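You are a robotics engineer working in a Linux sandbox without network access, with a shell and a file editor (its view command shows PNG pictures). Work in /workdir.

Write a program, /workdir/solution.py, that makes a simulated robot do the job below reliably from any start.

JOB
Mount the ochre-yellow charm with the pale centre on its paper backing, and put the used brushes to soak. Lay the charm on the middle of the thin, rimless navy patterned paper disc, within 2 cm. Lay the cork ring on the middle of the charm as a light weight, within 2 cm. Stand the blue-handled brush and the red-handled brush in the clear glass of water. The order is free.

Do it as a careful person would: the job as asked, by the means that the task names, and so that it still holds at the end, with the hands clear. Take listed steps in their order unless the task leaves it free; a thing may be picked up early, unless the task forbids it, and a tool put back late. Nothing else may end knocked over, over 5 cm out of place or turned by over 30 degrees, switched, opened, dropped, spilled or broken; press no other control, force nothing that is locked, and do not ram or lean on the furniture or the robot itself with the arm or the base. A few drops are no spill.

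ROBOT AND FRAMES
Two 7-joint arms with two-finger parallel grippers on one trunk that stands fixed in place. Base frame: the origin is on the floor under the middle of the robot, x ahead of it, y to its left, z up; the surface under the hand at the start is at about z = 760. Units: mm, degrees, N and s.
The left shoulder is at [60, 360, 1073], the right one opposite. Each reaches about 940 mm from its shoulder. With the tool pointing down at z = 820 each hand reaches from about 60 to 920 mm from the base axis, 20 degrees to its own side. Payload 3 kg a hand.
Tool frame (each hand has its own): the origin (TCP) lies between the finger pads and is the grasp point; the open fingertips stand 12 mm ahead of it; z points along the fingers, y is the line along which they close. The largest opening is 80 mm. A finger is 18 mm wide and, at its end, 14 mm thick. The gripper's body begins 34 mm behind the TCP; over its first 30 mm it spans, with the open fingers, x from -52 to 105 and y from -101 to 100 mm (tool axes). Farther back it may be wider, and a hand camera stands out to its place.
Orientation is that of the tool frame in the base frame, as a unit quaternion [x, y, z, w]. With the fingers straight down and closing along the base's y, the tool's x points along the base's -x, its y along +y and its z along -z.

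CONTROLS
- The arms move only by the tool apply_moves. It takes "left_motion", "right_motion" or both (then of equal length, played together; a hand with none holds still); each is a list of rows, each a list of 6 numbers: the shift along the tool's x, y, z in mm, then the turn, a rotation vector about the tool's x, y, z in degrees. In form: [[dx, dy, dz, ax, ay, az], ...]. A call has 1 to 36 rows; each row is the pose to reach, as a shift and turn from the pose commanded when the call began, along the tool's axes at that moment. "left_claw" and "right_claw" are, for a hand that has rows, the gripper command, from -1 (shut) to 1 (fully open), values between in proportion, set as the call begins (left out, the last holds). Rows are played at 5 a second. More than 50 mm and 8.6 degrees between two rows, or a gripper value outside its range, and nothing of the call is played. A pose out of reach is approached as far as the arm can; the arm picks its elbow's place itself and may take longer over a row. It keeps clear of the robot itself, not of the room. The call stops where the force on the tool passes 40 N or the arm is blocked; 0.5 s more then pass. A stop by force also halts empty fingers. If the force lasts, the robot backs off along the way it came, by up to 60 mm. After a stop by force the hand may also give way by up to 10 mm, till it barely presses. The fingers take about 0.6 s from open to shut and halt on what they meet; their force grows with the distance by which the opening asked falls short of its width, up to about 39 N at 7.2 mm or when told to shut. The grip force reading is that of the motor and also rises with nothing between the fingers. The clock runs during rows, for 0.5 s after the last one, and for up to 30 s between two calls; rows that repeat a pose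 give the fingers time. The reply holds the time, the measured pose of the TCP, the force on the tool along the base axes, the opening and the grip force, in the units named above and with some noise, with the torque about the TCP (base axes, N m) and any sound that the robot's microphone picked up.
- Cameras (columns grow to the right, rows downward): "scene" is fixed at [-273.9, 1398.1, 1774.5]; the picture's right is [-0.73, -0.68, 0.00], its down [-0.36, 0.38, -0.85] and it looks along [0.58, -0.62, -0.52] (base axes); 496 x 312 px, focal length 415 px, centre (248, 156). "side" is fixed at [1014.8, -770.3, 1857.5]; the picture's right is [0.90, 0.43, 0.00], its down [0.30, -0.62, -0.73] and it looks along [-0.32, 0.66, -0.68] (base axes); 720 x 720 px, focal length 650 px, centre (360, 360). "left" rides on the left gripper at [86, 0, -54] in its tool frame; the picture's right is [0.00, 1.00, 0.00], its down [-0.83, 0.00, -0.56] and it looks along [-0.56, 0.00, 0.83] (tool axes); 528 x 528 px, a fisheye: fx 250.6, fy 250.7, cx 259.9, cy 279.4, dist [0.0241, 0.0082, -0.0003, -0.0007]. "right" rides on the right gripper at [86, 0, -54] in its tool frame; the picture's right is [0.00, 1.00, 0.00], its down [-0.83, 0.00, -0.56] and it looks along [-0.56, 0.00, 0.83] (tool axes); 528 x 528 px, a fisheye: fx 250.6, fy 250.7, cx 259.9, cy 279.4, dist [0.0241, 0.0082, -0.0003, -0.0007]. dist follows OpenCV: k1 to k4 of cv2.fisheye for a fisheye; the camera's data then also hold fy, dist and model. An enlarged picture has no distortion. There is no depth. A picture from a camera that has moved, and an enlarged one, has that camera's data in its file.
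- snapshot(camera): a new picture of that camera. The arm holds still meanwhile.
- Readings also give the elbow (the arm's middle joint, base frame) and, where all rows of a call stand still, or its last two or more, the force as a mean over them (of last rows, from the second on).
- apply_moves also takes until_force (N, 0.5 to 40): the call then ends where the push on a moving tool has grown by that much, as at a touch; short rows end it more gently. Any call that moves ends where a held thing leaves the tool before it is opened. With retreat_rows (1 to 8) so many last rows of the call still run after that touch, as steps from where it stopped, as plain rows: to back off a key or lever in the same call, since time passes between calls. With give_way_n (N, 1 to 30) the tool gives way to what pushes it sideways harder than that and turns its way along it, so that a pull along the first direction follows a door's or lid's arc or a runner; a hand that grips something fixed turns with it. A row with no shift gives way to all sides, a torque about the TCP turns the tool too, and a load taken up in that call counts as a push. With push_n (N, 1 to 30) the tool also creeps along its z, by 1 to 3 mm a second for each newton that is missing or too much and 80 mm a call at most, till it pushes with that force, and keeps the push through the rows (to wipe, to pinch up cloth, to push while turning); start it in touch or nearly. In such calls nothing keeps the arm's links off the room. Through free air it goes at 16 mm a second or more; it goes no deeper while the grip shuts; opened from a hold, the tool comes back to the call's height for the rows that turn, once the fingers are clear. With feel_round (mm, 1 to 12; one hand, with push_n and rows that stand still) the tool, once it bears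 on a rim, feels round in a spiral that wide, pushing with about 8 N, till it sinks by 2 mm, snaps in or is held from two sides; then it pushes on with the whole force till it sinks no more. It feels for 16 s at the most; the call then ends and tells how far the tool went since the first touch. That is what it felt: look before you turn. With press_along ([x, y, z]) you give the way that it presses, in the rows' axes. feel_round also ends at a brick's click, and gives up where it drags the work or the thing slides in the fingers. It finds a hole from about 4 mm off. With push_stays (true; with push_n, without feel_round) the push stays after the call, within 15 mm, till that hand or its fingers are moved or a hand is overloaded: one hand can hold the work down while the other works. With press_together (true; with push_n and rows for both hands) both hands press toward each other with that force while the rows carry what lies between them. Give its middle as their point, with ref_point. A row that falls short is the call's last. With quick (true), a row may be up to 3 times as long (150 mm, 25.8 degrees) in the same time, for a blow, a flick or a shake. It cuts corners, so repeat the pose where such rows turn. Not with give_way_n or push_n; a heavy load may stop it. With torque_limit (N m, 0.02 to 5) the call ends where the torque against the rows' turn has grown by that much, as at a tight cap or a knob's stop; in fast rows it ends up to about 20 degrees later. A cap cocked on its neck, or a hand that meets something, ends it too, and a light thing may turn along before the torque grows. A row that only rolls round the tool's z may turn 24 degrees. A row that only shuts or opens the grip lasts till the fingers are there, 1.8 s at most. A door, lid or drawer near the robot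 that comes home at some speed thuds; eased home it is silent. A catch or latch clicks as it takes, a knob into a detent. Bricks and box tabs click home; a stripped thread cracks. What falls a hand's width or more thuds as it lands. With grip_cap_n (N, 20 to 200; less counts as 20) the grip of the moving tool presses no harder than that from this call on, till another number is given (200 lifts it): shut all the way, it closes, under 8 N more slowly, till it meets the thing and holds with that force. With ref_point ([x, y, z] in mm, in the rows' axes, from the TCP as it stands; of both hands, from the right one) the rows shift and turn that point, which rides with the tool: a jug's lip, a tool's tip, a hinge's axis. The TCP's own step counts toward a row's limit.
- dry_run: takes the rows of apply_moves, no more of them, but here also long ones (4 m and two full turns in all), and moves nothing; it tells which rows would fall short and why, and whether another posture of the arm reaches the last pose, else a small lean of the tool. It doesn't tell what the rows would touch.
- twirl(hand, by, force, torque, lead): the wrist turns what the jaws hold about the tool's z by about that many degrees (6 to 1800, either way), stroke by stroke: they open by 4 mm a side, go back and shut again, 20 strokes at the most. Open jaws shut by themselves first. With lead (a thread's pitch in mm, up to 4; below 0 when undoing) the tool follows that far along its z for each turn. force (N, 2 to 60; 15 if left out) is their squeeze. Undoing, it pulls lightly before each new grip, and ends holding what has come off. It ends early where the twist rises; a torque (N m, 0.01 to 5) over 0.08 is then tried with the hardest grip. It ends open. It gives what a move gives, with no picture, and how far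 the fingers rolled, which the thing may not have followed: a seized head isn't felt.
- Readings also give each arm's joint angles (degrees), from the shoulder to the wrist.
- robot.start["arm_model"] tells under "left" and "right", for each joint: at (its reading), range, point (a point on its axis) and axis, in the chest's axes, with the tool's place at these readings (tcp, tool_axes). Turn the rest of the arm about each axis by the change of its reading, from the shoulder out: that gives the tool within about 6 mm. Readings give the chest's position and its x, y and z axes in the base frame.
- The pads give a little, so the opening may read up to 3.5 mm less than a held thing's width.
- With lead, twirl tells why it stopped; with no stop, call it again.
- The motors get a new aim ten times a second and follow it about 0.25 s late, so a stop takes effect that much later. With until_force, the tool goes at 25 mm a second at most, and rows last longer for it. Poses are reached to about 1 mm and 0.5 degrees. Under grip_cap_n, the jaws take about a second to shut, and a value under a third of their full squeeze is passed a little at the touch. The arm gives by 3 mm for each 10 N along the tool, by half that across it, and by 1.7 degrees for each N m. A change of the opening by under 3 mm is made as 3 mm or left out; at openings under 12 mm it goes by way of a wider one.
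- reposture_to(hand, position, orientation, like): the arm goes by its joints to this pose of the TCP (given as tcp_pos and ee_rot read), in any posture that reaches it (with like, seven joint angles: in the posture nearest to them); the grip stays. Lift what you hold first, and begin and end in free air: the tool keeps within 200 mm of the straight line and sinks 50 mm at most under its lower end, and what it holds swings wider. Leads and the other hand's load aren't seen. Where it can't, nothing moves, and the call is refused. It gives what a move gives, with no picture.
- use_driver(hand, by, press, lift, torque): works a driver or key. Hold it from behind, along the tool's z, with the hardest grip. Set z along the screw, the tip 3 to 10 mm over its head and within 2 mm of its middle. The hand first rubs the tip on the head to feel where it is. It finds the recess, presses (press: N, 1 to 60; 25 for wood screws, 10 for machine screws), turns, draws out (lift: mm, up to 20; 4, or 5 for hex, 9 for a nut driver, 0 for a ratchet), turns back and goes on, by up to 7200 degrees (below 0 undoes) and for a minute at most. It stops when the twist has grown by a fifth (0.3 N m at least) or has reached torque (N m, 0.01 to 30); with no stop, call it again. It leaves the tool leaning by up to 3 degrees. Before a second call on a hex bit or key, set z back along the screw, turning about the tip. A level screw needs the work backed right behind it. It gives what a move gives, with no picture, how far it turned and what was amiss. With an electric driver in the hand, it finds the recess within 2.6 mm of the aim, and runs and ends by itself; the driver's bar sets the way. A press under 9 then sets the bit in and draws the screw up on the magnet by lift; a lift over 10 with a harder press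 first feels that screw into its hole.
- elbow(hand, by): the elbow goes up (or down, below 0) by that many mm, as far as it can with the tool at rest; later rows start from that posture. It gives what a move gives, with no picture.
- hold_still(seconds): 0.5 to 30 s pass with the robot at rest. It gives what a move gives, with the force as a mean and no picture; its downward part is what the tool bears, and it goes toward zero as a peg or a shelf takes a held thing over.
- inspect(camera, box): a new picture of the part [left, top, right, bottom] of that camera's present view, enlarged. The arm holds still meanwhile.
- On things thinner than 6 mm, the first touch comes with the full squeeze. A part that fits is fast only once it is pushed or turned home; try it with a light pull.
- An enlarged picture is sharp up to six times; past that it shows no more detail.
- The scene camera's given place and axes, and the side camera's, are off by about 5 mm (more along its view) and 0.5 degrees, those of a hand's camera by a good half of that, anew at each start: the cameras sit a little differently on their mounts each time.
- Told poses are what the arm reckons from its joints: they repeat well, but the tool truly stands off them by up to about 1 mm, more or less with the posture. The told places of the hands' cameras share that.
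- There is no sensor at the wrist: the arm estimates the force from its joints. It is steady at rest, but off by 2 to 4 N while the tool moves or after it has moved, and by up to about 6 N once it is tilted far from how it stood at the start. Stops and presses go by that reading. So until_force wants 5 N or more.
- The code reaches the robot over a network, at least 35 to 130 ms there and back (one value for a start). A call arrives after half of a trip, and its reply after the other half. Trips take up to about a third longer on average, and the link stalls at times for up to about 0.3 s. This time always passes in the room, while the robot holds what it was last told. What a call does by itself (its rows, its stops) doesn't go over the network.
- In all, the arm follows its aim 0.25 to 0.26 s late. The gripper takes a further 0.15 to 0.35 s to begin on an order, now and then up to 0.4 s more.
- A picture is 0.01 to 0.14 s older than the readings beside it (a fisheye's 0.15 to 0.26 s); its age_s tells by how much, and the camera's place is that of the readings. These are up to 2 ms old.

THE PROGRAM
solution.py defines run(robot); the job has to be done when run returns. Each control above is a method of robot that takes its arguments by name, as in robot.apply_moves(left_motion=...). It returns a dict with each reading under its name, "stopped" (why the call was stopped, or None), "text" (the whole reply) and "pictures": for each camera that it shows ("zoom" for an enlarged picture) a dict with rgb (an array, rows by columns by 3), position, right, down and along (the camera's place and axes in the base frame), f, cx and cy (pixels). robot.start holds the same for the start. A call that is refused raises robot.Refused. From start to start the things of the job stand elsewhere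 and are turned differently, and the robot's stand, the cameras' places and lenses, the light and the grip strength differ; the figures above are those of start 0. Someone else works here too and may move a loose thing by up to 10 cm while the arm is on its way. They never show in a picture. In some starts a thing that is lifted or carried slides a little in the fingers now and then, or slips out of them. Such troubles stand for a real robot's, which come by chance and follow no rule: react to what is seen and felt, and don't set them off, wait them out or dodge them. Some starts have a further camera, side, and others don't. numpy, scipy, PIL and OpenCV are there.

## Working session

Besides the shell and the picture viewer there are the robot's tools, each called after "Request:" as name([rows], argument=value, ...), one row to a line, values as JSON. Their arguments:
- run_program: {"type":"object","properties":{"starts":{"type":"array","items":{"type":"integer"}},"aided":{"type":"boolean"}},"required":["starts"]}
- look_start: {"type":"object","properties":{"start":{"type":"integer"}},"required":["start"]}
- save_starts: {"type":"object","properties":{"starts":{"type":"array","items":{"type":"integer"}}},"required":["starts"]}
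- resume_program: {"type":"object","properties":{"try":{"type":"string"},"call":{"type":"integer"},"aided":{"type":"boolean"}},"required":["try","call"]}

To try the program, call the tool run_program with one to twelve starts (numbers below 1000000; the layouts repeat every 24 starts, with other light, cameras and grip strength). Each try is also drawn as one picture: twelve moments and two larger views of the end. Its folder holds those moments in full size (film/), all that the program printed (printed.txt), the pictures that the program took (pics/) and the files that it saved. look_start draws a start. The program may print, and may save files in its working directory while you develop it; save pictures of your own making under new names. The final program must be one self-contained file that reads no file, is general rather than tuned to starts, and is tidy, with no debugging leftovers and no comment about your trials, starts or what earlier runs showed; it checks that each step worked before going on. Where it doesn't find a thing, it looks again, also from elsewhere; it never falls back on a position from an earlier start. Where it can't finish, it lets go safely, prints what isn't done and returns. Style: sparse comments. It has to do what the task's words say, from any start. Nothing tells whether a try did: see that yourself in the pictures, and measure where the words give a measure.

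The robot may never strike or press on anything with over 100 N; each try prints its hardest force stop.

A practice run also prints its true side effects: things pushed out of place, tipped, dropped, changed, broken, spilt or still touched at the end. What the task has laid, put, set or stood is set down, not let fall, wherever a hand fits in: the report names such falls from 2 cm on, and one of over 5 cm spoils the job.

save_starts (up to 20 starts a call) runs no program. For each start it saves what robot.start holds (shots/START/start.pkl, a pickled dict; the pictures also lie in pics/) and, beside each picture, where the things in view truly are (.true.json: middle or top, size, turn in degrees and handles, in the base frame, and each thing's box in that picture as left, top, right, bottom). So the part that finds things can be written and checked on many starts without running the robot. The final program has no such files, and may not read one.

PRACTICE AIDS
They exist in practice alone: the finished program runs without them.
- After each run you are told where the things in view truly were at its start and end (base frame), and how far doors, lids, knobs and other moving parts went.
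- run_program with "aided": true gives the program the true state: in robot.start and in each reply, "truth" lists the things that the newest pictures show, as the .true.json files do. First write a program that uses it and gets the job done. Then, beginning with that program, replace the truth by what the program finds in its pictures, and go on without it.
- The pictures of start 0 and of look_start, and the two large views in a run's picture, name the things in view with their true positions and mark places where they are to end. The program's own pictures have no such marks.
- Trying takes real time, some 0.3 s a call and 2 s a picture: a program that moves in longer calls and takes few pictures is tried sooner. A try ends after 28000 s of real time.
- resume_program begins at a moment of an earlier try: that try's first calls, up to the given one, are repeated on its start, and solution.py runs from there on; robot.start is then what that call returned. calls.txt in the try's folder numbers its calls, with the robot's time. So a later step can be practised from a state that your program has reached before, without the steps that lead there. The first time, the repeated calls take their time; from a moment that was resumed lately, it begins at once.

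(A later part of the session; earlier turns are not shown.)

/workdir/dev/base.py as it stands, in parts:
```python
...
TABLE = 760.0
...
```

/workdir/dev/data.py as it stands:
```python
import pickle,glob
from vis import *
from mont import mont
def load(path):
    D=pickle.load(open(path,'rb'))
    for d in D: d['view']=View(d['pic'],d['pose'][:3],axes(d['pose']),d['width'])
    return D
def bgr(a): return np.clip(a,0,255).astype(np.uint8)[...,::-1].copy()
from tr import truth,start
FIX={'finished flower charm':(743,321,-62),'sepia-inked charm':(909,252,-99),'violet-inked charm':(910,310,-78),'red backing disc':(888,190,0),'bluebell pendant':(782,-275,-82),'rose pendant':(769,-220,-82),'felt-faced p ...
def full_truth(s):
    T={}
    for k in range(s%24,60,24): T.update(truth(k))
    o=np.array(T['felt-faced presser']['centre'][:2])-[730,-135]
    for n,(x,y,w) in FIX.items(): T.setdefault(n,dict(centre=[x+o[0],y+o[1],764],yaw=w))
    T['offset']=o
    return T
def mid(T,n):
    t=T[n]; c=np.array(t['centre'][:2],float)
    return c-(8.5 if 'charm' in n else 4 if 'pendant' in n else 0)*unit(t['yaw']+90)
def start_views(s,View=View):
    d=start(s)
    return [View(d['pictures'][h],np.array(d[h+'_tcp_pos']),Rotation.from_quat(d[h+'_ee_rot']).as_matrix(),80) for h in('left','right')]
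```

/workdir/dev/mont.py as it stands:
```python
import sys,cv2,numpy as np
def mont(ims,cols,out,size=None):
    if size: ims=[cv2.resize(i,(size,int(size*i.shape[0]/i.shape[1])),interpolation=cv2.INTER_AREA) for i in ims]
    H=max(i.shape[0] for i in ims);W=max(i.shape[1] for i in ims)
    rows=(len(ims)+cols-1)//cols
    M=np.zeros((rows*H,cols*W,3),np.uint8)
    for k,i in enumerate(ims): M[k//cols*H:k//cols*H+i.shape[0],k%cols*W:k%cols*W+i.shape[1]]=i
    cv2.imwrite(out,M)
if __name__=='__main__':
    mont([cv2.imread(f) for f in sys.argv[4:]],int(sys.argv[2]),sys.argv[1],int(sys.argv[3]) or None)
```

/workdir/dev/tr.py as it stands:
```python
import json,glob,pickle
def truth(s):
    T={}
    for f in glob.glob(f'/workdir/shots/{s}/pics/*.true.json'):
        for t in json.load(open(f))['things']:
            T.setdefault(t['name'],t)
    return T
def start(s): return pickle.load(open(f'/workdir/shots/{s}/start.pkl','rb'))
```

Request:
run_program(starts=[14,15,22,9,11,18,20,4], aided=true)

```text
start 14: the program ran to its end; ended at 107 s after 57 calls; force stops 0; side effects: none; picture: runs/007_start14/film.png
truly, at the start (base frame, mm): ochre-inked charm middle [647.0, 60.0, 764.0], turned 172.0 degrees; navy backing disc middle [767.0, 55.0, 761.0], turned -49.0 degrees; cork ring middle [402.0, 229.0, 766.0], turned 132.0 degrees; flat glue brush middle [737.0, -53.0, 764.0], turned 172.0 degrees; water glass top [447.0, -189.0, 766.0], turned -136.0 degrees; charm stand middle [1080.0, 882.0, 849.0], turned -76.0 degrees; paint brush middle [475.0, 138.0, 764.0], turned 168.0 degrees; felt-faced presser middle [730.0, -235.0, 792.0], turned -90.0 degrees; lid middle [775.0, -155.0, 830.0], turned -90.0 degrees; rinsing glass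 middle [447.0, -189.0, 803.0], turned -136.0 degrees; heat tool switch middle [680.0, -455.0, 814.0], slid to 0.0 (shut 0.0, open 10.0); craft heat tool middle [680.0, -431.0, 786.0], turned -90.0 degrees; decoupage glue jar middle [775.0, -155.0, 796.0], turned -90.0 degrees; rose pendant middle [769.0, -320.0, 761.0], turned -82.0 degrees; bluebell pendant middle [782.0, -375.0, 761.0], turned -82.0 degrees; punch lever middle [723.0, 485.0, 870.0], turned to -18.0 degrees (shut -18.0, open 8.0)
truly, at the end (base frame, mm): ochre-inked charm middle [647.0, 60.0, 764.0], turned 172.0 degrees; navy backing disc middle [767.0, 55.0, 761.0], turned -49.0 degrees; cork ring middle [402.0, 229.0, 766.0], turned 132.0 degrees; flat glue brush middle [737.0, -53.0, 764.0], turned 172.0 degrees; water glass top [447.0, -189.0, 766.0], turned -136.0 degrees; charm stand middle [1080.0, 882.0, 849.0], turned -76.0 degrees; paint brush middle [475.0, 138.0, 764.0], turned 168.0 degrees; rinsing glass middle [447.0, -189.0, 803.0], turned -136.0 degrees; felt-faced presser middle [730.0, -235.0, 792.0], turned -90.0 degrees; craft heat tool middle [680.0, -431.0, 786.0], turned -90.0 degrees; lid middle [775.0, -155.0, 830.0], turned -90.0 degrees; rose pendant middle [769.0, -320.0, 761.0], turned -82.0 degrees; decoupage glue jar middle [775.0, -155.0, 796.0], turned -90.0 degrees; punch lever middle [723.0, 485.0, 870.0], turned to -18.0 degrees (shut -18.0, open 8.0); punch ram middle [730.0, 485.0, 834.0], slid to -17.6 (shut -18.0, open 8.0); ink-stained scrap paper middle [703.0, 65.0, 760.0], its own corners [[630.0, 148.0, 760.0], [629.0, -18.0, 763.0], [775.0, -18.0, 760.0], [776.0, 147.0, 763.0]], 100% lying open
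truly, parts that move: heat tool switch slides from 0 (shut) to 10 (open) mm: 0 at the start, 0 to 0 on the way, 0 at the end; punch lever turns from -18 (shut) to 8 (open) degrees: -18 at the start, -18 to -18 on the way, -18 at the end; punch ram slides from -18 (shut) to 8 (open) mm: -17.6 at the start, -17.6 to -17.6 on the way, -17.6 at the end; punch drawer slides from 0 (shut) to 135 (open) mm: 0 at the start, 0 to 0 on the way, 0 at the end; domes drawer slides from 0 (shut) to 88 (open) mm: 0 at the start, 0 to 0 on the way, 0 at the end; buttons drawer slides from 0 (shut) to 88 (open) mm: 0 at the start, 0 to 0 on the way, 0 at the end

start 15: the program ran to its end; ended at 108 s after 57 calls; force stops 0; side effects: none; picture: runs/007_start15/film.png
truly, at the start (base frame, mm): ochre-inked charm middle [796.0, -11.0, 764.0], turned -109.0 degrees; navy backing disc middle [708.0, -67.0, 761.0], turned 87.0 degrees; cork ring middle [496.0, 163.0, 766.0], turned -98.0 degrees; flat glue brush middle [761.0, -120.0, 764.0], turned 176.0 degrees; water glass top [590.0, -148.0, 766.0], turned -67.0 degrees; charm stand middle [1070.0, 842.0, 849.0], turned -173.0 degrees; paint brush middle [606.0, 108.0, 764.0], turned -96.0 degrees; rinsing glass middle [590.0, -148.0, 803.0], turned -67.0 degrees; lid middle [825.0, -205.0, 830.0], turned -90.0 degrees; felt-faced presser middle [780.0, -285.0, 792.0], turned -90.0 degrees; finished flower charm middle [793.0, 171.0, 764.0], turned -62.0 degrees; decoupage glue jar middle [825.0, -205.0, 796.0], turned -90.0 degrees; ink-stained scrap paper middle [753.0, 15.0, 760.0], its own corners [[680.0, 98.0, 760.0], [679.0, -68.0, 762.0], [825.0, -69.0, 760.0], [826.0, 97.0, 763.0]], 100%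 lying open; punch lever middle [773.0, 435.0, 870.0], turned to -18.0 degrees (shut -18.0, open 8.0); punch drawer middle [732.0, 435.0, 770.0], slid to 0.0 (shut 0.0, open 135.0); punch ram middle [780.0, 435.0, 834.0], slid to -17.6 (shut -18.0, open 8.0)
truly, at the end (base frame, mm): ochre-inked charm middle [796.0, -11.0, 764.0], turned -109.0 degrees; navy backing disc middle [708.0, -67.0, 761.0], turned 87.0 degrees; cork ring middle [496.0, 163.0, 766.0], turned -98.0 degrees; flat glue brush middle [761.0, -120.0, 764.0], turned 176.0 degrees; water glass top [590.0, -148.0, 766.0], turned -67.0 degrees; charm stand middle [1070.0, 842.0, 849.0], turned -173.0 degrees; paint brush middle [606.0, 108.0, 764.0], turned -96.0 degrees; rinsing glass middle [590.0, -148.0, 803.0], turned -67.0 degrees; felt-faced presser middle [780.0, -285.0, 792.0], turned -90.0 degrees; lid middle [825.0, -205.0, 830.0], turned -90.0 degrees; decoupage glue jar middle [825.0, -205.0, 796.0], turned -90.0 degrees; ink-stained scrap paper middle [753.0, 15.0, 760.0], its own corners [[680.0, 98.0, 760.0], [679.0, -68.0, 762.0], [825.0, -69.0, 760.0], [826.0, 97.0, 763.0]], 100% lying open; rose pendant middle [819.0, -370.0, 761.0], turned -82.0 degrees; craft heat tool middle [730.0, -481.0, 786.0], turned -90.0 degrees; heat tool switch middle [730.0, -505.0, 814.0], slid to 0.0 (shut 0.0, open 10.0); bluebell pendant middle [832.0, -425.0, 761.0], turned -82.0 degrees
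truly, parts that move: punch lever turns from -18 (shut) to 8 (open) degrees: -18 at the start, -18 to -18 on the way, -18 at the end; punch drawer slides from 0 (shut) to 135 (open) mm: 0 at the start, 0 to 0 on the way, 0 at the end; punch ram slides from -18 (shut) to 8 (open) mm: -17.6 at the start, -17.6 to -17.6 on the way, -17.6 at the end; heat tool switch slides from 0 (shut) to 10 (open) mm: 0 at the start, 0 to 0 on the way, 0 at the end

start 22: the program ran to its end; ended at 100 s after 57 calls; force stops 0; side effects: none; picture: runs/007_start22/film.png
truly, at the start (base frame, mm): ochre-inked charm middle [877.0, -43.0, 764.0], turned -53.0 degrees; navy backing disc middle [840.0, 11.0, 761.0], turned 22.0 degrees; cork ring middle [619.0, 345.0, 766.0], turned 78.0 degrees; flat glue brush middle [793.0, -117.0, 764.0], turned -97.0 degrees; water glass top [716.0, -378.0, 766.0], turned 160.0 degrees; charm stand middle [1186.0, 840.0, 849.0], turned -180.0 degrees; paint brush middle [610.0, -179.0, 764.0], turned 88.0 degrees; rinsing glass middle [716.0, -378.0, 803.0], turned 160.0 degrees
truly, at the end (base frame, mm): ochre-inked charm middle [877.0, -43.0, 764.0], turned -53.0 degrees; navy backing disc middle [840.0, 11.0, 761.0], turned 22.0 degrees; cork ring middle [619.0, 345.0, 766.0], turned 78.0 degrees; flat glue brush middle [793.0, -117.0, 764.0], turned -97.0 degrees; water glass top [716.0, -378.0, 766.0], turned 160.0 degrees; charm stand middle [1186.0, 840.0, 849.0], turned -180.0 degrees; paint brush middle [610.0, -179.0, 764.0], turned 88.0 degrees; rinsing glass middle [716.0, -378.0, 803.0], turned 160.0 degrees; heat tool switch middle [880.0, -505.0, 814.0], slid to 0.0 (shut 0.0, open 10.0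); craft heat tool middle [880.0, -481.0, 786.0], turned -90.0 degrees; felt-faced presser middle [930.0, -285.0, 792.0], turned -90.0 degrees; rose pendant middle [969.0, -370.0, 761.0], turned -82.0 degrees; bluebell pendant middle [982.0, -425.0, 761.0], turned -82.0 degrees; lid middle [975.0, -205.0, 830.0], turned -90.0 degrees; resin brush middle [1045.0, -450.0, 764.0], turned 86.0 degrees; decoupage glue jar middle [975.0, -205.0, 796.0], turned -90.0 degrees
truly, parts that move: punch lever turns from -18 (shut) to 8 (open) degrees: -18 at the start, -18 to -18 on the way, -18 at the end; punch ram slides from -18 (shut) to 8 (open) mm: -17.6 at the start, -17.6 to -17.6 on the way, -17.6 at the end; punch drawer slides from 0 (shut) to 135 (open) mm: 0 at the start, 0 to 0 on the way, 0 at the end; heat tool switch slides from 0 (shut) to 10 (open) mm: 0 at the start, 0 to 0 on the way, 0 at the end

start 9: the program ran to its end; ended at 102 s after 57 calls; force stops 0; side effects: none; picture: runs/007_start9/film.png
truly, at the start (base frame, mm): ochre-inked charm middle [870.0, 72.0, 764.0], turned 110.0 degrees; navy backing disc middle [775.0, -24.0, 761.0], turned -18.0 degrees; cork ring middle [574.0, 389.0, 766.0], turned 28.0 degrees; flat glue brush middle [752.0, -268.0, 764.0], turned 67.0 degrees; water glass top [651.0, -216.0, 766.0], turned -105.0 degrees; charm stand middle [1089.0, 779.0, 849.0], turned -91.0 degrees; paint brush middle [570.0, -121.0, 764.0], turned 167.0 degrees; rinsing glass middle [651.0, -216.0, 803.0], turned -105.0 degrees; felt-faced presser middle [830.0, -285.0, 792.0], turned -90.0 degrees; punch lever middle [823.0, 435.0, 870.0], turned to -18.0 degrees (shut -18.0, open 8.0); lid middle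 [875.0, -205.0, 830.0], turned -90.0 degrees; punch ram middle [830.0, 435.0, 834.0], slid to -17.6 (shut -18.0, open 8.0); decoupage glue jar middle [875.0, -205.0, 796.0], turned -90.0 degrees; punch drawer middle [782.0, 435.0, 770.0], slid to 0.0 (shut 0.0, open 135.0); heat tool switch middle [780.0, -505.0, 814.0], slid to 0.0 (shut 0.0, open 10.0); finished flower charm middle [843.0, 171.0, 764.0], turned -62.0 degrees
truly, at the end (base frame, mm): ochre-inked charm middle [870.0, 72.0, 764.0], turned 110.0 degrees; navy backing disc middle [775.0, -24.0, 761.0], turned -18.0 degrees; cork ring middle [574.0, 389.0, 766.0], turned 28.0 degrees; flat glue brush middle [752.0, -268.0, 764.0], turned 67.0 degrees; water glass top [651.0, -216.0, 766.0], turned -105.0 degrees; charm stand middle [1089.0, 779.0, 849.0], turned -91.0 degrees; paint brush middle [570.0, -121.0, 764.0], turned 167.0 degrees; rinsing glass middle [651.0, -216.0, 803.0], turned -105.0 degrees; felt-faced presser middle [830.0, -285.0, 792.0], turned -90.0 degrees; lid middle [875.0, -205.0, 830.0], turned -90.0 degrees; decoupage glue jar middle [875.0, -205.0, 796.0], turned -90.0 degrees; rose pendant middle [869.0, -370.0, 761.0], turned -82.0 degrees; heat tool switch middle [780.0, -505.0, 814.0], slid to 0.0 (shut 0.0, open 10.0); craft heat tool middle [780.0, -481.0, 786.0], turned -90.0 degrees; bluebell pendant middle [882.0, -425.0, 761.0], turned -82.0 degrees; ink-stained scrap paper middle [803.0, 15.0, 760.0], its own corners [[730.0, 98.0, 760.0], [729.0, -68.0, 763.0], [875.0, -69.0, 760.0], [876.0, 97.0, 763.0]], 100% lying open
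truly, parts that move: punch lever turns from -18 (shut) to 8 (open) degrees: -18 at the start, -18 to -18 on the way, -18 at the end; punch ram slides from -18 (shut) to 8 (open) mm: -17.6 at the start, -17.6 to -17.6 on the way, -17.6 at the end; punch drawer slides from 0 (shut) to 135 (open) mm: 0 at the start, 0 to 0 on the way, 0 at the end; heat tool switch slides from 0 (shut) to 10 (open) mm: 0 at the start, 0 to 0 on the way, 0 at the end

start 11: the program ran to its end; ended at 104 s after 56 calls; force stops 0; side effects: none; picture: runs/007_start11/film.png
truly, at the start (base frame, mm): ochre-inked charm middle [678.0, -16.0, 765.0], turned -139.0 degrees; navy backing disc middle [617.0, -16.0, 761.0], turned 171.0 degrees; cork ring middle [476.0, 383.0, 766.0], turned -79.0 degrees; flat glue brush middle [523.0, -273.0, 764.0], turned 2.0 degrees; water glass top [436.0, -109.0, 766.0], turned 76.0 degrees; charm stand middle [1008.0, 823.0, 849.0], turned 112.0 degrees; paint brush middle [308.0, -206.0, 764.0], turned 87.0 degrees; rinsing glass middle [436.0, -109.0, 803.0], turned 76.0 degrees; punch lever middle [673.0, 435.0, 870.0], turned to -18.0 degrees (shut -18.0, open 8.0); lid middle [725.0, -205.0, 830.0], turned -90.0 degrees; felt-faced presser middle [680.0, -285.0, 792.0], turned -90.0 degrees; punch ram middle [680.0, 435.0, 834.0], slid to -17.6 (shut -18.0, open 8.0); decoupage glue jar middle [725.0, -205.0, 796.0], turned -90.0 degrees; finished flower charm middle [693.0, 171.0, 764.0], turned -62.0 degrees; punch drawer middle [632.0, 435.0, 770.0], slid to 0.0 (shut 0.0, open 135.0); circle punch middle [660.0, 435.0, 810.0], turned -90.0 degrees
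truly, at the end (base frame, mm): ochre-inked charm middle [678.0, -16.0, 765.0], turned -139.0 degrees; navy backing disc middle [617.0, -16.0, 761.0], turned 171.0 degrees; cork ring middle [476.0, 383.0, 766.0], turned -79.0 degrees; flat glue brush middle [523.0, -273.0, 764.0], turned 2.0 degrees; water glass top [436.0, -109.0, 766.0], turned 76.0 degrees; charm stand middle [1008.0, 823.0, 849.0], turned 112.0 degrees; paint brush middle [308.0, -206.0, 764.0], turned 87.0 degrees; rinsing glass middle [436.0, -109.0, 803.0], turned 76.0 degrees; lid middle [725.0, -205.0, 830.0], turned -90.0 degrees; felt-faced presser middle [680.0, -285.0, 792.0], turned -90.0 degrees; decoupage glue jar middle [725.0, -205.0, 796.0], turned -90.0 degrees; ink-stained scrap paper middle [653.0, 15.0, 760.0], its own corners [[580.0, 98.0, 760.0], [579.0, -68.0, 763.0], [725.0, -68.0, 760.0], [726.0, 97.0, 763.0]], 100% lying open; punch lever middle [673.0, 435.0, 870.0], turned to -18.0 degrees (shut -18.0, open 8.0); rose pendant middle [719.0, -370.0, 761.0], turned -82.0 degrees; punch ram middle [680.0, 435.0, 834.0], slid to -17.6 (shut -18.0, open 8.0); purple patterned card middle [595.0, 545.0, 760.0], turned -87.0 degrees
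truly, parts that move: punch lever turns from -18 (shut) to 8 (open) degrees: -18 at the start, -18 to -18 on the way, -18 at the end; punch ram slides from -18 (shut) to 8 (open) mm: -17.6 at the start, -17.6 to -17.6 on the way, -17.6 at the end; punch drawer slides from 0 (shut) to 135 (open) mm: 0 at the start, 0 to 0 on the way, 0 at the end; heat tool switch slides from 0 (shut) to 10 (open) mm: 0 at the start, 0 to 0 on the way, 0 at the end; domes drawer slides from 0 (shut) to 88 (open) mm: 0 at the start, 0 to 0 on the way, 0 at the end; buttons drawer slides from 0 (shut) to 88 (open) mm: 0 at the start, 0 to 0 on the way, 0 at the end; keys drawer slides from 0 (shut) to 88 (open) mm: 0 at the start, 0 to 0 on the way, 0 at the end; spare drawer slides from 0 (shut) to 88 (open) mm: 0 at the start, 0 to 0 on the way, 0 at the end

start 18: the program ran to its end; ended at 100 s after 57 calls; force stops 0; side effects: none; picture: runs/007_start18/film.png
truly, at the start (base frame, mm): ochre-inked charm middle [589.0, 166.0, 764.0], turned -103.0 degrees; navy backing disc middle [580.0, 57.0, 761.0], turned -21.0 degrees; cork ring middle [452.0, 164.0, 766.0], turned -179.0 degrees; flat glue brush middle [648.0, -65.0, 764.0], turned -94.0 degrees; water glass top [325.0, -98.0, 766.0], turned -109.0 degrees; charm stand middle [947.0, 892.0, 849.0], turned 91.0 degrees; paint brush middle [502.0, -164.0, 764.0], turned 108.0 degrees; ink-stained scrap paper middle [653.0, 115.0, 760.0], its own corners [[580.0, 198.0, 760.0], [579.0, 32.0, 763.0], [725.0, 32.0, 760.0], [726.0, 197.0, 763.0]], 100% lying open; finished flower charm middle [693.0, 271.0, 764.0], turned -62.0 degrees; rinsing glass middle [325.0, -98.0, 803.0], turned -109.0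 degrees; red backing disc middle [838.0, 140.0, 764.0], turned -70.0 degrees; sepia-inked charm middle [859.0, 202.0, 768.0], turned -99.0 degrees; felt-faced presser middle [680.0, -185.0, 792.0], turned -90.0 degrees; lid middle [725.0, -105.0, 830.0], turned -90.0 degrees; violet-inked charm middle [861.0, 260.0, 768.0], turned -78.0 degrees; wooden work tray middle [857.0, 160.0, 767.0], turned -89.0 degrees
truly, at the end (base frame, mm): ochre-inked charm middle [589.0, 166.0, 764.0], turned -103.0 degrees; navy backing disc middle [580.0, 57.0, 761.0], turned -21.0 degrees; cork ring middle [452.0, 164.0, 766.0], turned -179.0 degrees; flat glue brush middle [648.0, -65.0, 764.0], turned -94.0 degrees; water glass top [325.0, -98.0, 766.0], turned -109.0 degrees; charm stand middle [947.0, 892.0, 849.0], turned 91.0 degrees; paint brush middle [502.0, -164.0, 764.0], turned 108.0 degrees; rinsing glass middle [325.0, -98.0, 803.0], turned -109.0 degrees; felt-faced presser middle [680.0, -185.0, 792.0], turned -90.0 degrees; punch lever middle [673.0, 535.0, 870.0], turned to -18.0 degrees (shut -18.0, open 8.0); lid middle [725.0, -105.0, 830.0], turned -90.0 degrees; punch ram middle [680.0, 535.0, 834.0], slid to -17.6 (shut -18.0, open 8.0); decoupage glue jar middle [725.0, -105.0, 796.0], turned -90.0 degrees; heat tool switch middle [630.0, -405.0, 814.0], slid to 0.0 (shut 0.0, open 10.0); craft heat tool middle [630.0, -381.0, 786.0], turned -90.0 degrees; punch drawer middle [632.0, 535.0, 770.0], slid to 0.0 (shut 0.0, open 135.0)
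truly, parts that move: punch lever turns from -18 (shut) to 8 (open) degrees: -18 at the start, -18 to -18 on the way, -18 at the end; punch ram slides from -18 (shut) to 8 (open) mm: -17.6 at the start, -17.6 to -17.6 on the way, -17.6 at the end; heat tool switch slides from 0 (shut) to 10 (open) mm: 0 at the start, 0 to 0 on the way, 0 at the end; punch drawer slides from 0 (shut) to 135 (open) mm: 0 at the start, 0 to 0 on the way, 0 at the end; rounds drawer slides from 0 (shut) to 88 (open) mm: 0 at the start, 0 to 0 on the way, 0 at the end; domes drawer slides from 0 (shut) to 88 (open) mm: 0 at the start, 0 to 0 on the way, 0 at the end; buttons drawer slides from 0 (shut) to 88 (open) mm: 0 at the start, 0 to 0 on the way, 0 at the end; spare drawer slides from 0 (shut) to 88 (open) mm: 0 at the start, 0 to 0 on the way, 0 at the end

start 20: the program ran to its end; ended at 107 s after 57 calls; force stops 0; side effects: none; picture: runs/007_start20/film.png
truly, at the start (base frame, mm): ochre-inked charm middle [757.0, 128.0, 764.0], turned 26.0 degrees; navy backing disc middle [868.0, 188.0, 761.0], turned 70.0 degrees; cork ring middle [552.0, 515.0, 766.0], turned -30.0 degrees; flat glue brush middle [679.0, -80.0, 764.0], turned 82.0 degrees; water glass top [573.0, -320.0, 766.0], turned -171.0 degrees; charm stand middle [1132.0, 835.0, 849.0], turned -178.0 degrees; paint brush middle [542.0, -15.0, 764.0], turned -154.0 degrees; rinsing glass middle [573.0, -320.0, 803.0], turned -171.0 degrees; finished flower charm middle [843.0, 271.0, 764.0], turned -62.0 degrees; heat tool switch middle [780.0, -405.0, 814.0], slid to 0.0 (shut 0.0, open 10.0); ink-stained scrap paper middle [803.0, 115.0, 760.0], its own corners [[730.0, 198.0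, 760.0], [729.0, 32.0, 763.0], [875.0, 31.0, 760.0], [876.0, 197.0, 763.0]], 100% lying open; punch lever middle [823.0, 535.0, 870.0], turned to -18.0 degrees (shut -18.0, open 8.0); craft heat tool middle [780.0, -381.0, 786.0], turned -90.0 degrees; felt-faced presser middle [830.0, -185.0, 792.0], turned -90.0 degrees; punch ram middle [830.0, 535.0, 834.0], slid to -17.6 (shut -18.0, open 8.0); punch drawer middle [782.0, 535.0, 770.0], slid to 0.0 (shut 0.0, open 135.0)
truly, at the end (base frame, mm): ochre-inked charm middle [757.0, 128.0, 764.0], turned 26.0 degrees; navy backing disc middle [868.0, 188.0, 761.0], turned 70.0 degrees; cork ring middle [552.0, 515.0, 766.0], turned -30.0 degrees; flat glue brush middle [679.0, -80.0, 764.0], turned 82.0 degrees; water glass top [573.0, -320.0, 766.0], turned -171.0 degrees; charm stand middle [1132.0, 835.0, 849.0], turned -178.0 degrees; paint brush middle [542.0, -15.0, 764.0], turned -154.0 degrees; rinsing glass middle [573.0, -320.0, 803.0], turned -171.0 degrees; heat tool switch middle [780.0, -405.0, 814.0], slid to 0.0 (shut 0.0, open 10.0); craft heat tool middle [780.0, -381.0, 786.0], turned -90.0 degrees; felt-faced presser middle [830.0, -185.0, 792.0], turned -90.0 degrees; rose pendant middle [869.0, -270.0, 761.0], turned -82.0 degrees; lid middle [875.0, -105.0, 830.0], turned -90.0 degrees; decoupage glue jar middle [875.0, -105.0, 796.0], turned -90.0 degrees
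truly, parts that move: heat tool switch slides from 0 (shut) to 10 (open) mm: 0 at the start, 0 to 0 on the way, 0 at the end; punch lever turns from -18 (shut) to 8 (open) degrees: -18 at the start, -18 to -18 on the way, -18 at the end; punch ram slides from -18 (shut) to 8 (open) mm: -17.6 at the start, -17.6 to -17.6 on the way, -17.6 at the end; punch drawer slides from 0 (shut) to 135 (open) mm: 0 at the start, 0 to 0 on the way, 0 at the end

start 4: the program ran to its end; ended at 105 s after 56 calls; force stops 0; side effects: none; picture: runs/007_start4/film.png
truly, at the start (base frame, mm): ochre-inked charm middle [601.0, 79.0, 764.0], turned 142.0 degrees; navy backing disc middle [653.0, 112.0, 761.0], turned -47.0 degrees; cork ring middle [324.0, 345.0, 766.0], turned 164.0 degrees; flat glue brush middle [546.0, -140.0, 764.0], turned 92.0 degrees; water glass top [372.0, -321.0, 766.0], turned 96.0 degrees; charm stand middle [975.0, 873.0, 849.0], turned 107.0 degrees; paint brush middle [403.0, -70.0, 764.0], turned 30.0 degrees; felt-faced presser middle [630.0, -235.0, 792.0], turned -90.0 degrees; finished flower charm middle [643.0, 221.0, 764.0], turned -62.0 degrees; rinsing glass middle [372.0, -321.0, 803.0], turned 96.0 degrees; lid middle [675.0, -155.0, 830.0], turned -90.0 degrees; twine knot middle [683.0, 268.0, 763.0], turned -90.0 degrees; heat tool switch middle [580.0, -455.0, 814.0], slid to 0.0 (shut 0.0, open 10.0); decoupage glue jar middle [675.0, -155.0, 796.0], turned -90.0 degrees; ink-stained scrap paper middle [603.0, 65.0, 760.0], its own corners [[530.0, 148.0, 760.0], [529.0, -18.0, 763.0], [675.0, -18.0, 760.0], [676.0, 148.0, 763.0]], 100% lying open; rose pendant middle [669.0, -319.0, 761.0], turned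 -82.0 degrees
truly, at the end (base frame, mm): ochre-inked charm middle [601.0, 79.0, 764.0], turned 142.0 degrees; navy backing disc middle [653.0, 112.0, 761.0], turned -47.0 degrees; cork ring middle [324.0, 345.0, 766.0], turned 164.0 degrees; flat glue brush middle [546.0, -140.0, 764.0], turned 92.0 degrees; water glass top [372.0, -321.0, 766.0], turned 96.0 degrees; charm stand middle [975.0, 873.0, 849.0], turned 107.0 degrees; paint brush middle [403.0, -70.0, 764.0], turned 30.0 degrees; rinsing glass middle [372.0, -321.0, 803.0], turned 96.0 degrees; heat tool switch middle [580.0, -455.0, 814.0], slid to 0.0 (shut 0.0, open 10.0); craft heat tool middle [580.0, -430.0, 786.0], turned -90.0 degrees; felt-faced presser middle [630.0, -235.0, 792.0], turned -90.0 degrees; rose pendant middle [669.0, -319.0, 761.0], turned -82.0 degrees; bluebell pendant middle [682.0, -374.0, 761.0], turned -82.0 degrees; punch lever middle [623.0, 485.0, 870.0], turned to -18.0 degrees (shut -18.0, open 8.0); lid middle [675.0, -155.0, 830.0], turned -90.0 degrees; resin brush middle [745.0, -400.0, 764.0], turned 86.0 degrees
truly, parts that move: heat tool switch slides from 0 (shut) to 10 (open) mm: 0 at the start, 0 to 0 on the way, 0 at the end; punch lever turns from -18 (shut) to 8 (open) degrees: -18 at the start, -18 to -18 on the way, -18 at the end; punch ram slides from -18 (shut) to 8 (open) mm: -17.6 at the start, -17.6 to -17.6 on the way, -17.6 at the end; punch drawer slides from 0 (shut) to 135 (open) mm: 0 at the start, 0 to 0 on the way, 0 at the end; domes drawer slides from 0 (shut) to 88 (open) mm: 0 at the start, 0 to 0 on the way, 0 at the end; rounds drawer slides from 0 (shut) to 88 (open) mm: 0 at the start, 0 to 0 on the way, 0 at the end; thread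 drawer slides from 0 (shut) to 88 (open) mm: 0 at the start, 0 to 0 on the way, 0 at the end; buttons drawer slides from 0 (shut) to 88 (open) mm: 0 at the start, 0 to 0 on the way, 0 at the end
```

```bash
cd /workdir/dev; cat > vis.py <<'E'
from itertools import combinations, product
import numpy as np
import cv2
from scipy import ndimage
from scipy.optimize import least_squares
from base import *

AREA = (180.0, -620.0), (1060.0, 700.0)


def level(low, high, z, cell=1.0):
    x, y = np.meshgrid(np.arange(low[0], high[0], cell), np.arange(low[1], high[1], cell), indexing="ij")
    return np.stack([x, y, np.full(x.shape, z)], -1).astype(np.float32)


def blur(image, sigma):
    return cv2.GaussianBlur(image.astype(np.float32), (0, 0), sigma)


def ramp(value, zero, one):
    return np.clip((value - zero) / (one - zero), 0.0, 1.0)


def summit(score, at):
    """Sub-cell place and sharpness of a peak."""
    around = np.pad(score, 1, mode="edge")[at[0]:at[0] + 3, at[1]:at[1] + 3]
    before, after = np.array([around[0, 1], around[1, 0]]), np.array([around[2, 1], around[1, 2]])
    bend = np.maximum(2 * around[1, 1] - before - after, 1e-6)
    return at + np.clip((after - before) / (2 * bend), -0.5, 0.5), bend


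def best_cell(score):
    return np.array(np.unravel_index(np.argmax(score), score.shape))


class View:
    """A hand camera's fisheye picture. Its tones are log brightness, redness and yellowness against the table."""

    def __init__(self, picture, name, pos, rot, width, mount=np.zeros(6)):
        self.name = name
        self.rgb = np.asarray(picture["rgb"], np.float32)
        self.told = np.array(picture["position"], float), np.array([picture[k] for k in ("right", "down", "along")])
        self.focal = np.float32([picture["f"], picture["fy"]])
        self.centre = np.float32([picture["cx"], picture["cy"]])
        self.lens = np.float32([*picture["dist"][::-1], 1.0])
        self.remount(mount)
        self.clear = self.unhidden(pos, rot, width)
        colours, seen = self.sample(self.rgb, level((400, -500), (900, 550), TABLE, 8))
        colours = colours[seen] if seen.sum() > 100 else self.rgb[self.clear > 0]
        order = np.argsort(colours.sum(1))
        logs = np.log(self.rgb / (colours[order[len(order) * 2 // 5:len(order) * 4 // 5]].mean(0) + 1) + 0.08)
        self.tones = np.dstack([logs.mean(-1), logs[..., 0] - logs[..., 1], logs[..., 1] - logs[..., 2]])

    def remount(self, mount):
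        eye, rot = self.told
        self.eye = np.float32(eye + mount[:3] @ rot)
        self.rot = np.float32(Rotation.from_rotvec(mount[3:], degrees=True).as_matrix() @ rot)

    def pixels(self, points):
        ray = (np.float32(points) - self.eye) @ self.rot.T
        side = np.hypot(ray[..., 0], ray[..., 1]) + 1e-6
        angle = np.minimum(np.arctan2(side, ray[..., 2]), 1.6)
        bent = angle * np.polyval(self.lens, angle * angle)
        return ray[..., :2] * (bent / side)[..., None] * self.focal + self.centre

    def unhidden(self, pos, rot, width):
        mask = np.zeros(self.rgb.shape[:2], np.uint8)
        cv2.circle(mask, tuple(int(c) for c in self.centre), int(1.15 * self.focal[0]), 1, -1)
        half = width / 2
        boxes = [((-21, 21), (y, y + 20), (-110, -34)) for y in range(-100, 100, 20)]
        for s in (-1, 1):
            boxes += [((-10, 10), (s * half, s * (half + 15)), (-10, 13)),
                      ((-11, 11), (s * (half + 4), s * (half + 27)), (-36, -10))]
        for box in boxes:
            corners = np.array(list(product(*box))) @ rot.T + pos
            cv2.fillConvexPoly(mask, cv2.convexHull(self.pixels(corners).astype(np.int32)), 0)
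        return cv2.erode(mask, np.ones((13, 13), np.uint8), borderValue=0)

    def sample(self, image, points):
        at = self.pixels(points)
        return cv2.remap(image, at, None, cv2.INTER_LINEAR), cv2.remap(self.clear, at, None, cv2.INTER_NEAREST) > 0

    def at(self, points):
        return self.sample(self.tones, points)

    def steepness(self, points):
        ray = self.eye - points
        return ray[..., 2] / np.linalg.norm(ray, axis=-1)


def table_matches(views):
    """Places where two views show the same patch of table."""
    cell, half, reach = 1.5, 14, 13
    grid = level(*AREA, TABLE, cell)
    flats = []
    for view in views:
        tones, seen = view.at(grid)
        usable = ndimage.minimum_filter(seen, 2 * (half + reach) + 1, mode="constant") & (view.steepness(grid) > 0.62)
        flats.append((blur(tones[..., 0], 0.8) - blur(tones[..., 0], 5), usable))
    for (a, (first, in_first)), (b, (second, in_second)) in combinations(enumerate(flats), 2):
        for i, j in np.argwhere((in_first & in_second)[::30, ::30]) * 30:
            wide = half + reach
            score = cv2.matchTemplate(second[i - wide:i + wide + 1, j - wide:j + wide + 1],
                                      first[i - half:i + half + 1, j - half:j + half + 1], cv2.TM_CCOEFF_NORMED)
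            if score.max() > 0.8:
                peak, bend = summit(score, best_cell(score))
                yield (a, b), (grid[i, j], grid[i, j] + [*(peak - reach) * cell, 0]), np.sqrt(np.minimum(bend / 0.15, 1))


def calibrate(views):
    """How each hand camera sits on its mount, and the table's height."""
    matches = list(table_matches(views))
    fit = np.zeros(13)
    if len(matches) > 60:
        index, places, weight = map(np.array, zip(*matches))
        eyes, rots = (np.array([v.told[k] for v in views])[index] for k in (0, 1))
        hand = np.array([int(v.name == "right") for v in views])[index]
        rays = np.einsum("nkij,nkj->nki", rots, places - eyes)
        spread = np.array([3, 3, 5, 0.3, 0.3, 0.3] * 2 + [3])

        def misfit(x):
            mounts = x[:12].reshape(2, 6)
            turned = Rotation.from_rotvec(mounts[:, 3:], degrees=True).as_matrix()[hand] @ rots
            eye = eyes + np.einsum("nki,nkij->nkj", mounts[hand, :3], rots)
            ray = np.einsum("nki,nkij->nkj", rays, turned)
            hit = eye[..., :2] + ray[..., :2] * (TABLE + x[12] - eye[..., 2:]) / ray[..., 2:]
            return np.r_[((hit[:, 0] - hit[:, 1]) * weight).ravel(), 0.5 * x / spread]

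        for loss, scale in (("soft_l1", 2.0), ("cauchy", 0.7)):
            fit = least_squares(misfit, fit, loss=loss, f_scale=scale, x_scale=spread).x
        calibrate.info = len(matches), np.median(np.abs(misfit(0*fit))), np.median(np.abs(misfit(fit)))
    return {"left": fit[:6], "right": fit[6:12]}, TABLE + fit[12]
E
sed -i "s/View(d\['pic'\],d\['pose'\]/View(d['pic'],d['hand'],d['pose']/; s/View(d\['pictures'\]\[h\],np/View(d['pictures'][h],h,np/" data.py
cat > t2.py <<'E'
from data import *
import time
np.set_printoptions(suppress=True,precision=2,linewidth=200)
for f in sorted(glob.glob('../runs/007*/data.pkl')):
    D=load(f); t=time.time()
    m,z=calibrate([d['view'] for d in D if d['tag']=='survey'])
    print(f[8:20],m['left'],m['right'],round(z,2),np.array(calibrate.info),round(time.time()-t,1))
    pickle.dump((m,z),open(f.replace('data','cal'),'wb'))
E
python3 t2.py
```

```text
007_start11/ [-1.62 -2.36  2.01  0.03  0.   -0.06] [-1.37  1.19 -2.97  0.05  0.01 -0.17] 760.42 [3670.      1.22    0.22] 2.2
007_start14/ [-0.81  0.53 -2.8   0.32  0.02 -0.16] [-0.99 -0.42 -4.05 -0.21  0.01 -0.08] 760.98 [3939.      1.42    0.27] 2.2
007_start15/ [ 1.65 -1.75 -1.1   0.1   0.    0.39] [ 3.79  0.71 -1.99  0.12 -0.07  0.04] 760.46 [3914.      1.75    0.3 ] 2.3
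007_start18/ [-1.04  1.6   1.96 -0.28 -0.17 -0.08] [ 3.36  3.14  1.81 -0.06 -0.24  0.03] 761.09 [4112.      1.6     0.24] 2.3
007_start20/ [ 0.26  1.38  4.76  0.28  0.33 -0.11] [-1.58  1.69 -5.09  0.12 -0.23  0.21] 761.06 [3831.      1.88    0.21] 2.3
007_start22/ [ 1.31 -0.85 -3.84  0.08  0.55  0.14] [ 1.03 -0.26 -0.18  0.11  0.04  0.15] 761.02 [2748.      1.      0.37] 2.1
007_start4/d [ 0.2   0.25 -2.81 -0.02  0.01  0.07] [ 1.44  2.25 -3.49  0.14  0.08  0.09] 760.95 [3583.      1.2     0.24] 2.2
007_start9/d [ 3.4   2.37  0.11  0.09 -0.16 -0.02] [ 0.62  2.54  2.96  0.19 -0.11  0.16] 760.83 [3843.      2.48    0.21] 2.3
```

```bash
cd /workdir/dev; python3 - <<'E'
s=open('vis.py').read()
s=s.replace("mount=np.zeros(6)","mount=np.zeros(7)").replace("eye + mount[:3] @ rot)","eye + mount[:3] @ rot - [0, 0, mount[6]])").replace("from_rotvec(mount[3:],","from_rotvec(mount[3:6],")
s=s.replace('''return {"left": fit[:6], "right": fit[6:12]}, TABLE + fit[12]''','''return {"left": np.r_[fit[:6], fit[12]], "right": fit[6:]}''')
s=s.replace('''"""How each hand camera sits on its mount, and the table's height."""''','''"""For each hand: its camera's shift and turn on the mount, and how far the table lies above TABLE."""''')
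s+='''

def height_map(views, low, high):
    """Heights over the table, from the level at which the views agree best."""
    heights = np.arange(0, 126, 5.0)
    costs = []
    for height in heights:
        grid = level(low, high, TABLE + height, MAP_CELL)
        stack, weights = [], []
        for view in views:
            tones, seen = view.sample(blur(view.tones, 0.8), grid)
            tones[..., 0] -= blur(tones[..., 0] * seen, 8) / (blur(seen, 8) + 1e-3)
            stack.append(tones * np.float32([1, 2, 2]))
            weights.append(seen * ramp(view.steepness(grid), 0.45, 0.95) ** 2)
        stack, weights = np.array(stack), np.float32(weights)
        total = weights.sum(0) + 1e-6
        mean = np.einsum("vij,vijc->ijc", weights, stack) / total[..., None]
        scatter = (weights * np.minimum(np.linalg.norm(stack - mean, axis=-1), 0.3)).sum(0) / total
        variety = 1 - (weights ** 2).sum(0) / total ** 2
        cost = np.where((variety > 0.15) & (total > 0.05), scatter / np.sqrt(np.maximum(variety, 0.15)), 0.2)
        costs.append(blur(cost, 1.5) + height * 0.0001)
    costs = np.array(costs)
    found = heights[costs.argmin(0)] * (costs.min(0) < 0.8 * costs[0])
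    return ndimage.median_filter(found, 5)
'''
s=s.replace("AREA = (180.0, -620.0), (1060.0, 700.0)\n","AREA = (180.0, -620.0), (1060.0, 700.0)\nMAP_CELL = 3.0\n")
open('vis.py','w').write(s)
E
cat >> data.py <<'E'
def loadc(f):
    D=load(f); import os
    g=f.replace('data','cal2')
    if not os.path.exists(g): pickle.dump(calibrate([d['view'] for d in D if d['tag']=='survey']),open(g,'wb'))
    m=pickle.load(open(g,'rb'))
    for d in D: d['view'].remount(m[d['hand']])
    return D
np.set_printoptions(suppress=True,precision=2,linewidth=200)
import time,re
def snum(f): return int(re.search(r'start(\d+)',f).group(1))
E
cat > t3.py <<'E'
from data import *
ims=[]
for f in sorted(glob.glob('../runs/007*/data.pkl'))[2:]:
    D=loadc(f); t=time.time(); V=[d['view'] for d in D if d['tag']=='survey']
    H=height_map(V,*AREA); print(time.time()-t)
    g=level(*AREA,TABLE+3,3); a=0;w=1e-9
    for v in V:
        c,ok=v.sample(v.rgb,g); k=(ok*v.steepness(g)**8)[...,None]; a=a+c*k; w=w+k
    ims+=[bgr(a/w),cv2.applyColorMap((H*2).astype(np.uint8),cv2.COLORMAP_TURBO)]
mont(ims,4,'m.png')
E
python3 t3.py
```

```text
5.7072367668151855
5.785357475280762
5.723177671432495
5.480873107910156
5.22961163520813
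5.595416784286499
```

View /workdir/dev/m.png

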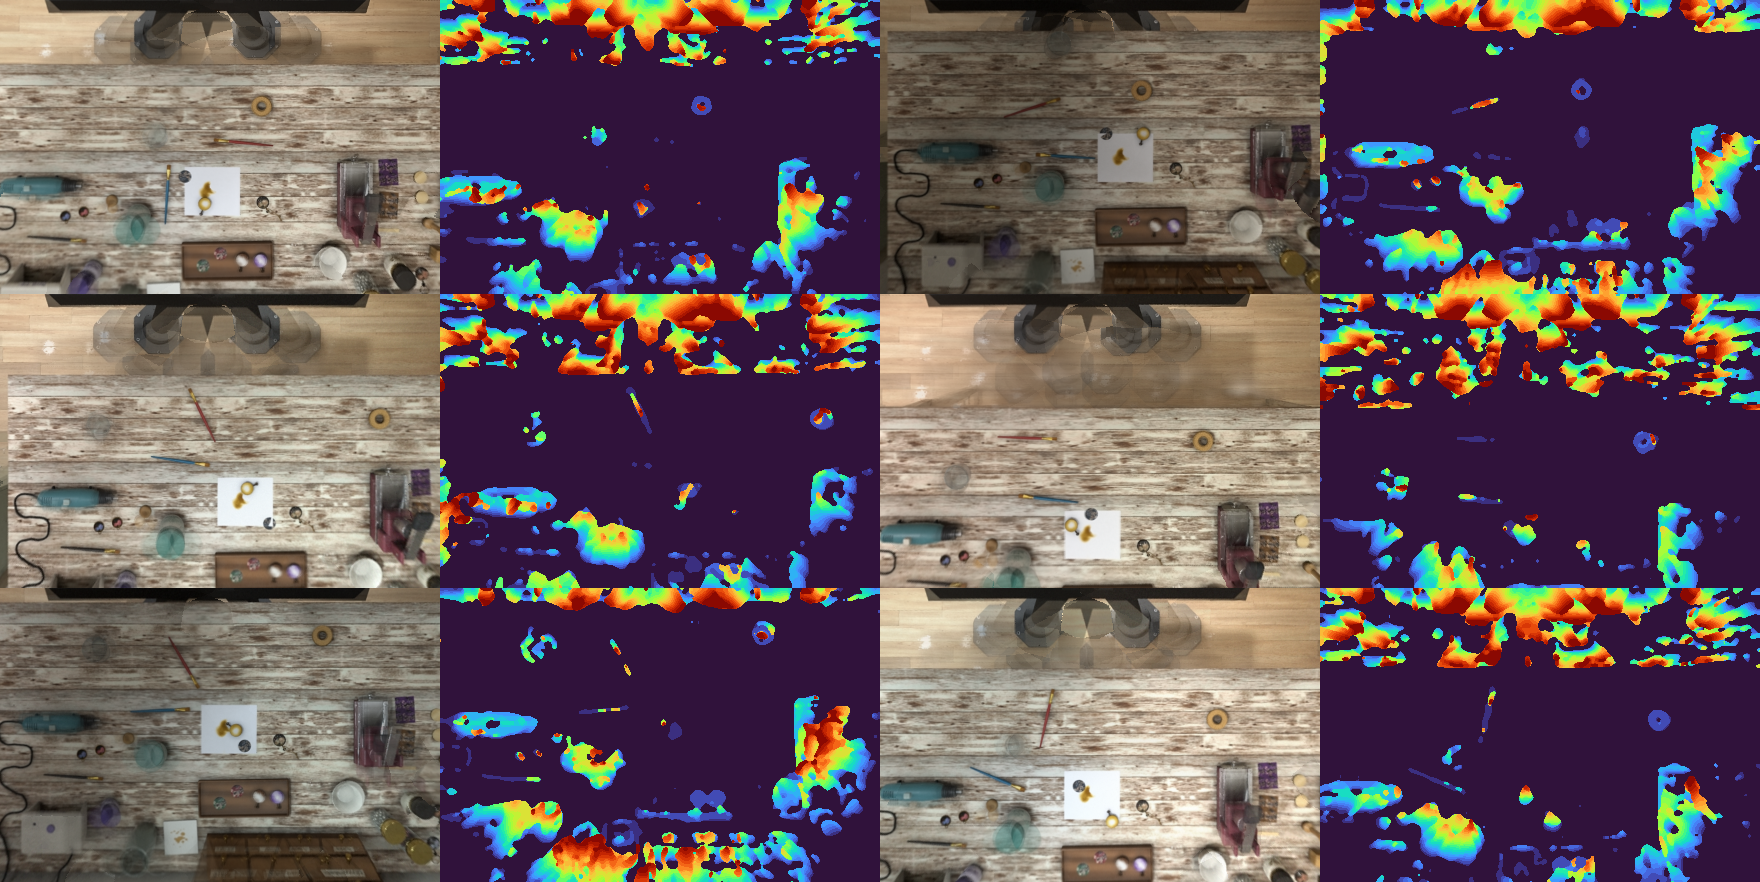

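```bash
cd /workdir/dev; python3 - <<'E'
s=open('vis.py').read()
s=s[:s.index("def height_map")]+'''def table_seen(views):
    """For each view, where it is shown to look through to the table, and where it looks at all."""
    cell = MAP_CELL / 2
    through = [False] * len(views)
    for height in (0, 5, 11):
        grid = level(*AREA, TABLE + height, cell)
        flats = []
        for view in views:
            tones, seen = view.at(grid)
            detail = blur(tones, 1.2) - blur(tones, 4)
            power = blur((detail ** 2).sum(-1), 3.5)[::2, ::2] + 1e-5
            paper = (power < 0.02 ** 2) & (tones[::2, ::2, 0] > 0.1)
            flats.append((detail, power, paper, (seen & (view.steepness(grid) > 0.5))[::2, ::2]))
        votes = np.zeros((len(views), *flats[0][1].shape), int)
        for (a, one), (b, two) in combinations(enumerate(flats), 2):
            if np.linalg.norm((views[a].eye - views[b].eye)[:2]) > 90:
                alike = blur((one[0] * two[0]).sum(-1), 3.5)[::2, ::2] / (0.5 * (one[1] + two[1]))
                votes[[a, b]] += ((alike > 0.75) | (one[2] & two[2])) & one[3] & two[3]
        through = through | (votes >= 2).T
    return through.T, [flat[3] for flat in flats]


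def height_map(views):
    """Heights over the table: what is left when every line of sight to the table is carved away."""
    through, covered = table_seen(views)
    grid = level(*AREA, 0, MAP_CELL)[..., :2]
    heights, solid = np.zeros(grid.shape[:2]), True
    for height in range(5, 111, 5):
        free, blocked = 0, 0
        for view, open_, seen in zip(views, through, covered):
            spot = view.eye[:2] + (grid - view.eye[:2]) / (1 - height / (view.eye[2] - TABLE))
            at = np.float32((spot - AREA[0]) / MAP_CELL)[..., ::-1].copy()
            state = cv2.remap(np.uint8(seen) + np.uint8(open_), at, None, cv2.INTER_NEAREST)
            free, blocked = free + (state == 2), blocked + (state == 1)
        heights[(blocked >= 2) & (blocked > 6 * free) & solid] = height
        solid = solid & (heights >= height - 40)
    parts, _ = ndimage.label(ndimage.binary_opening(through.sum(0) >= 3, iterations=3))
    table = np.zeros(heights.shape, np.uint8)
    top = np.argwhere(parts == np.bincount(parts[parts > 0], minlength=1).argmax())
    cv2.fillConvexPoly(table, cv2.convexHull(np.int32(top[:, ::-1])), 1)
    return ndimage.grey_opening(heights * table, 3)
'''
open('vis.py','w').write(s)
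s=open('t3.py').read()
s=s.replace("height_map(V,*AREA)","height_map(V)").replace("    ims+=[bgr(a/w),cv2.applyColorMap((H*2).astype(np.uint8),cv2.COLORMAP_TURBO)]","""    im=cv2.applyColorMap((H*2).astype(np.uint8),cv2.COLORMAP_TURBO); T=full_truth(snum(f))
    px=lambda p: tuple(int(round(k)) for k in ((np.array(p)-AREA[0])/3)[::-1])
    for n,r in (('lid',36),('felt-faced presser',17),('rinsing glass',36)): cv2.circle(im,px(mid(T,n)),r//3,(255,255,255))
    o=T['offset']; cv2.rectangle(im,px(o+[655,-440]),px(o+[705,-221]),(255,255,255)); cv2.rectangle(im,px(o+[615,540]),px(o+[805,630]),(255,255,255))
    ims+=[im]""").replace("[2:]:",":")
open('t3.py','w').write(s)
E
python3 t3.py
```

```text
6.305739164352417
6.111159801483154
6.166810750961304
5.89267373085022
5.907338857650757
5.786698579788208
5.907758951187134
5.9677040576934814
```

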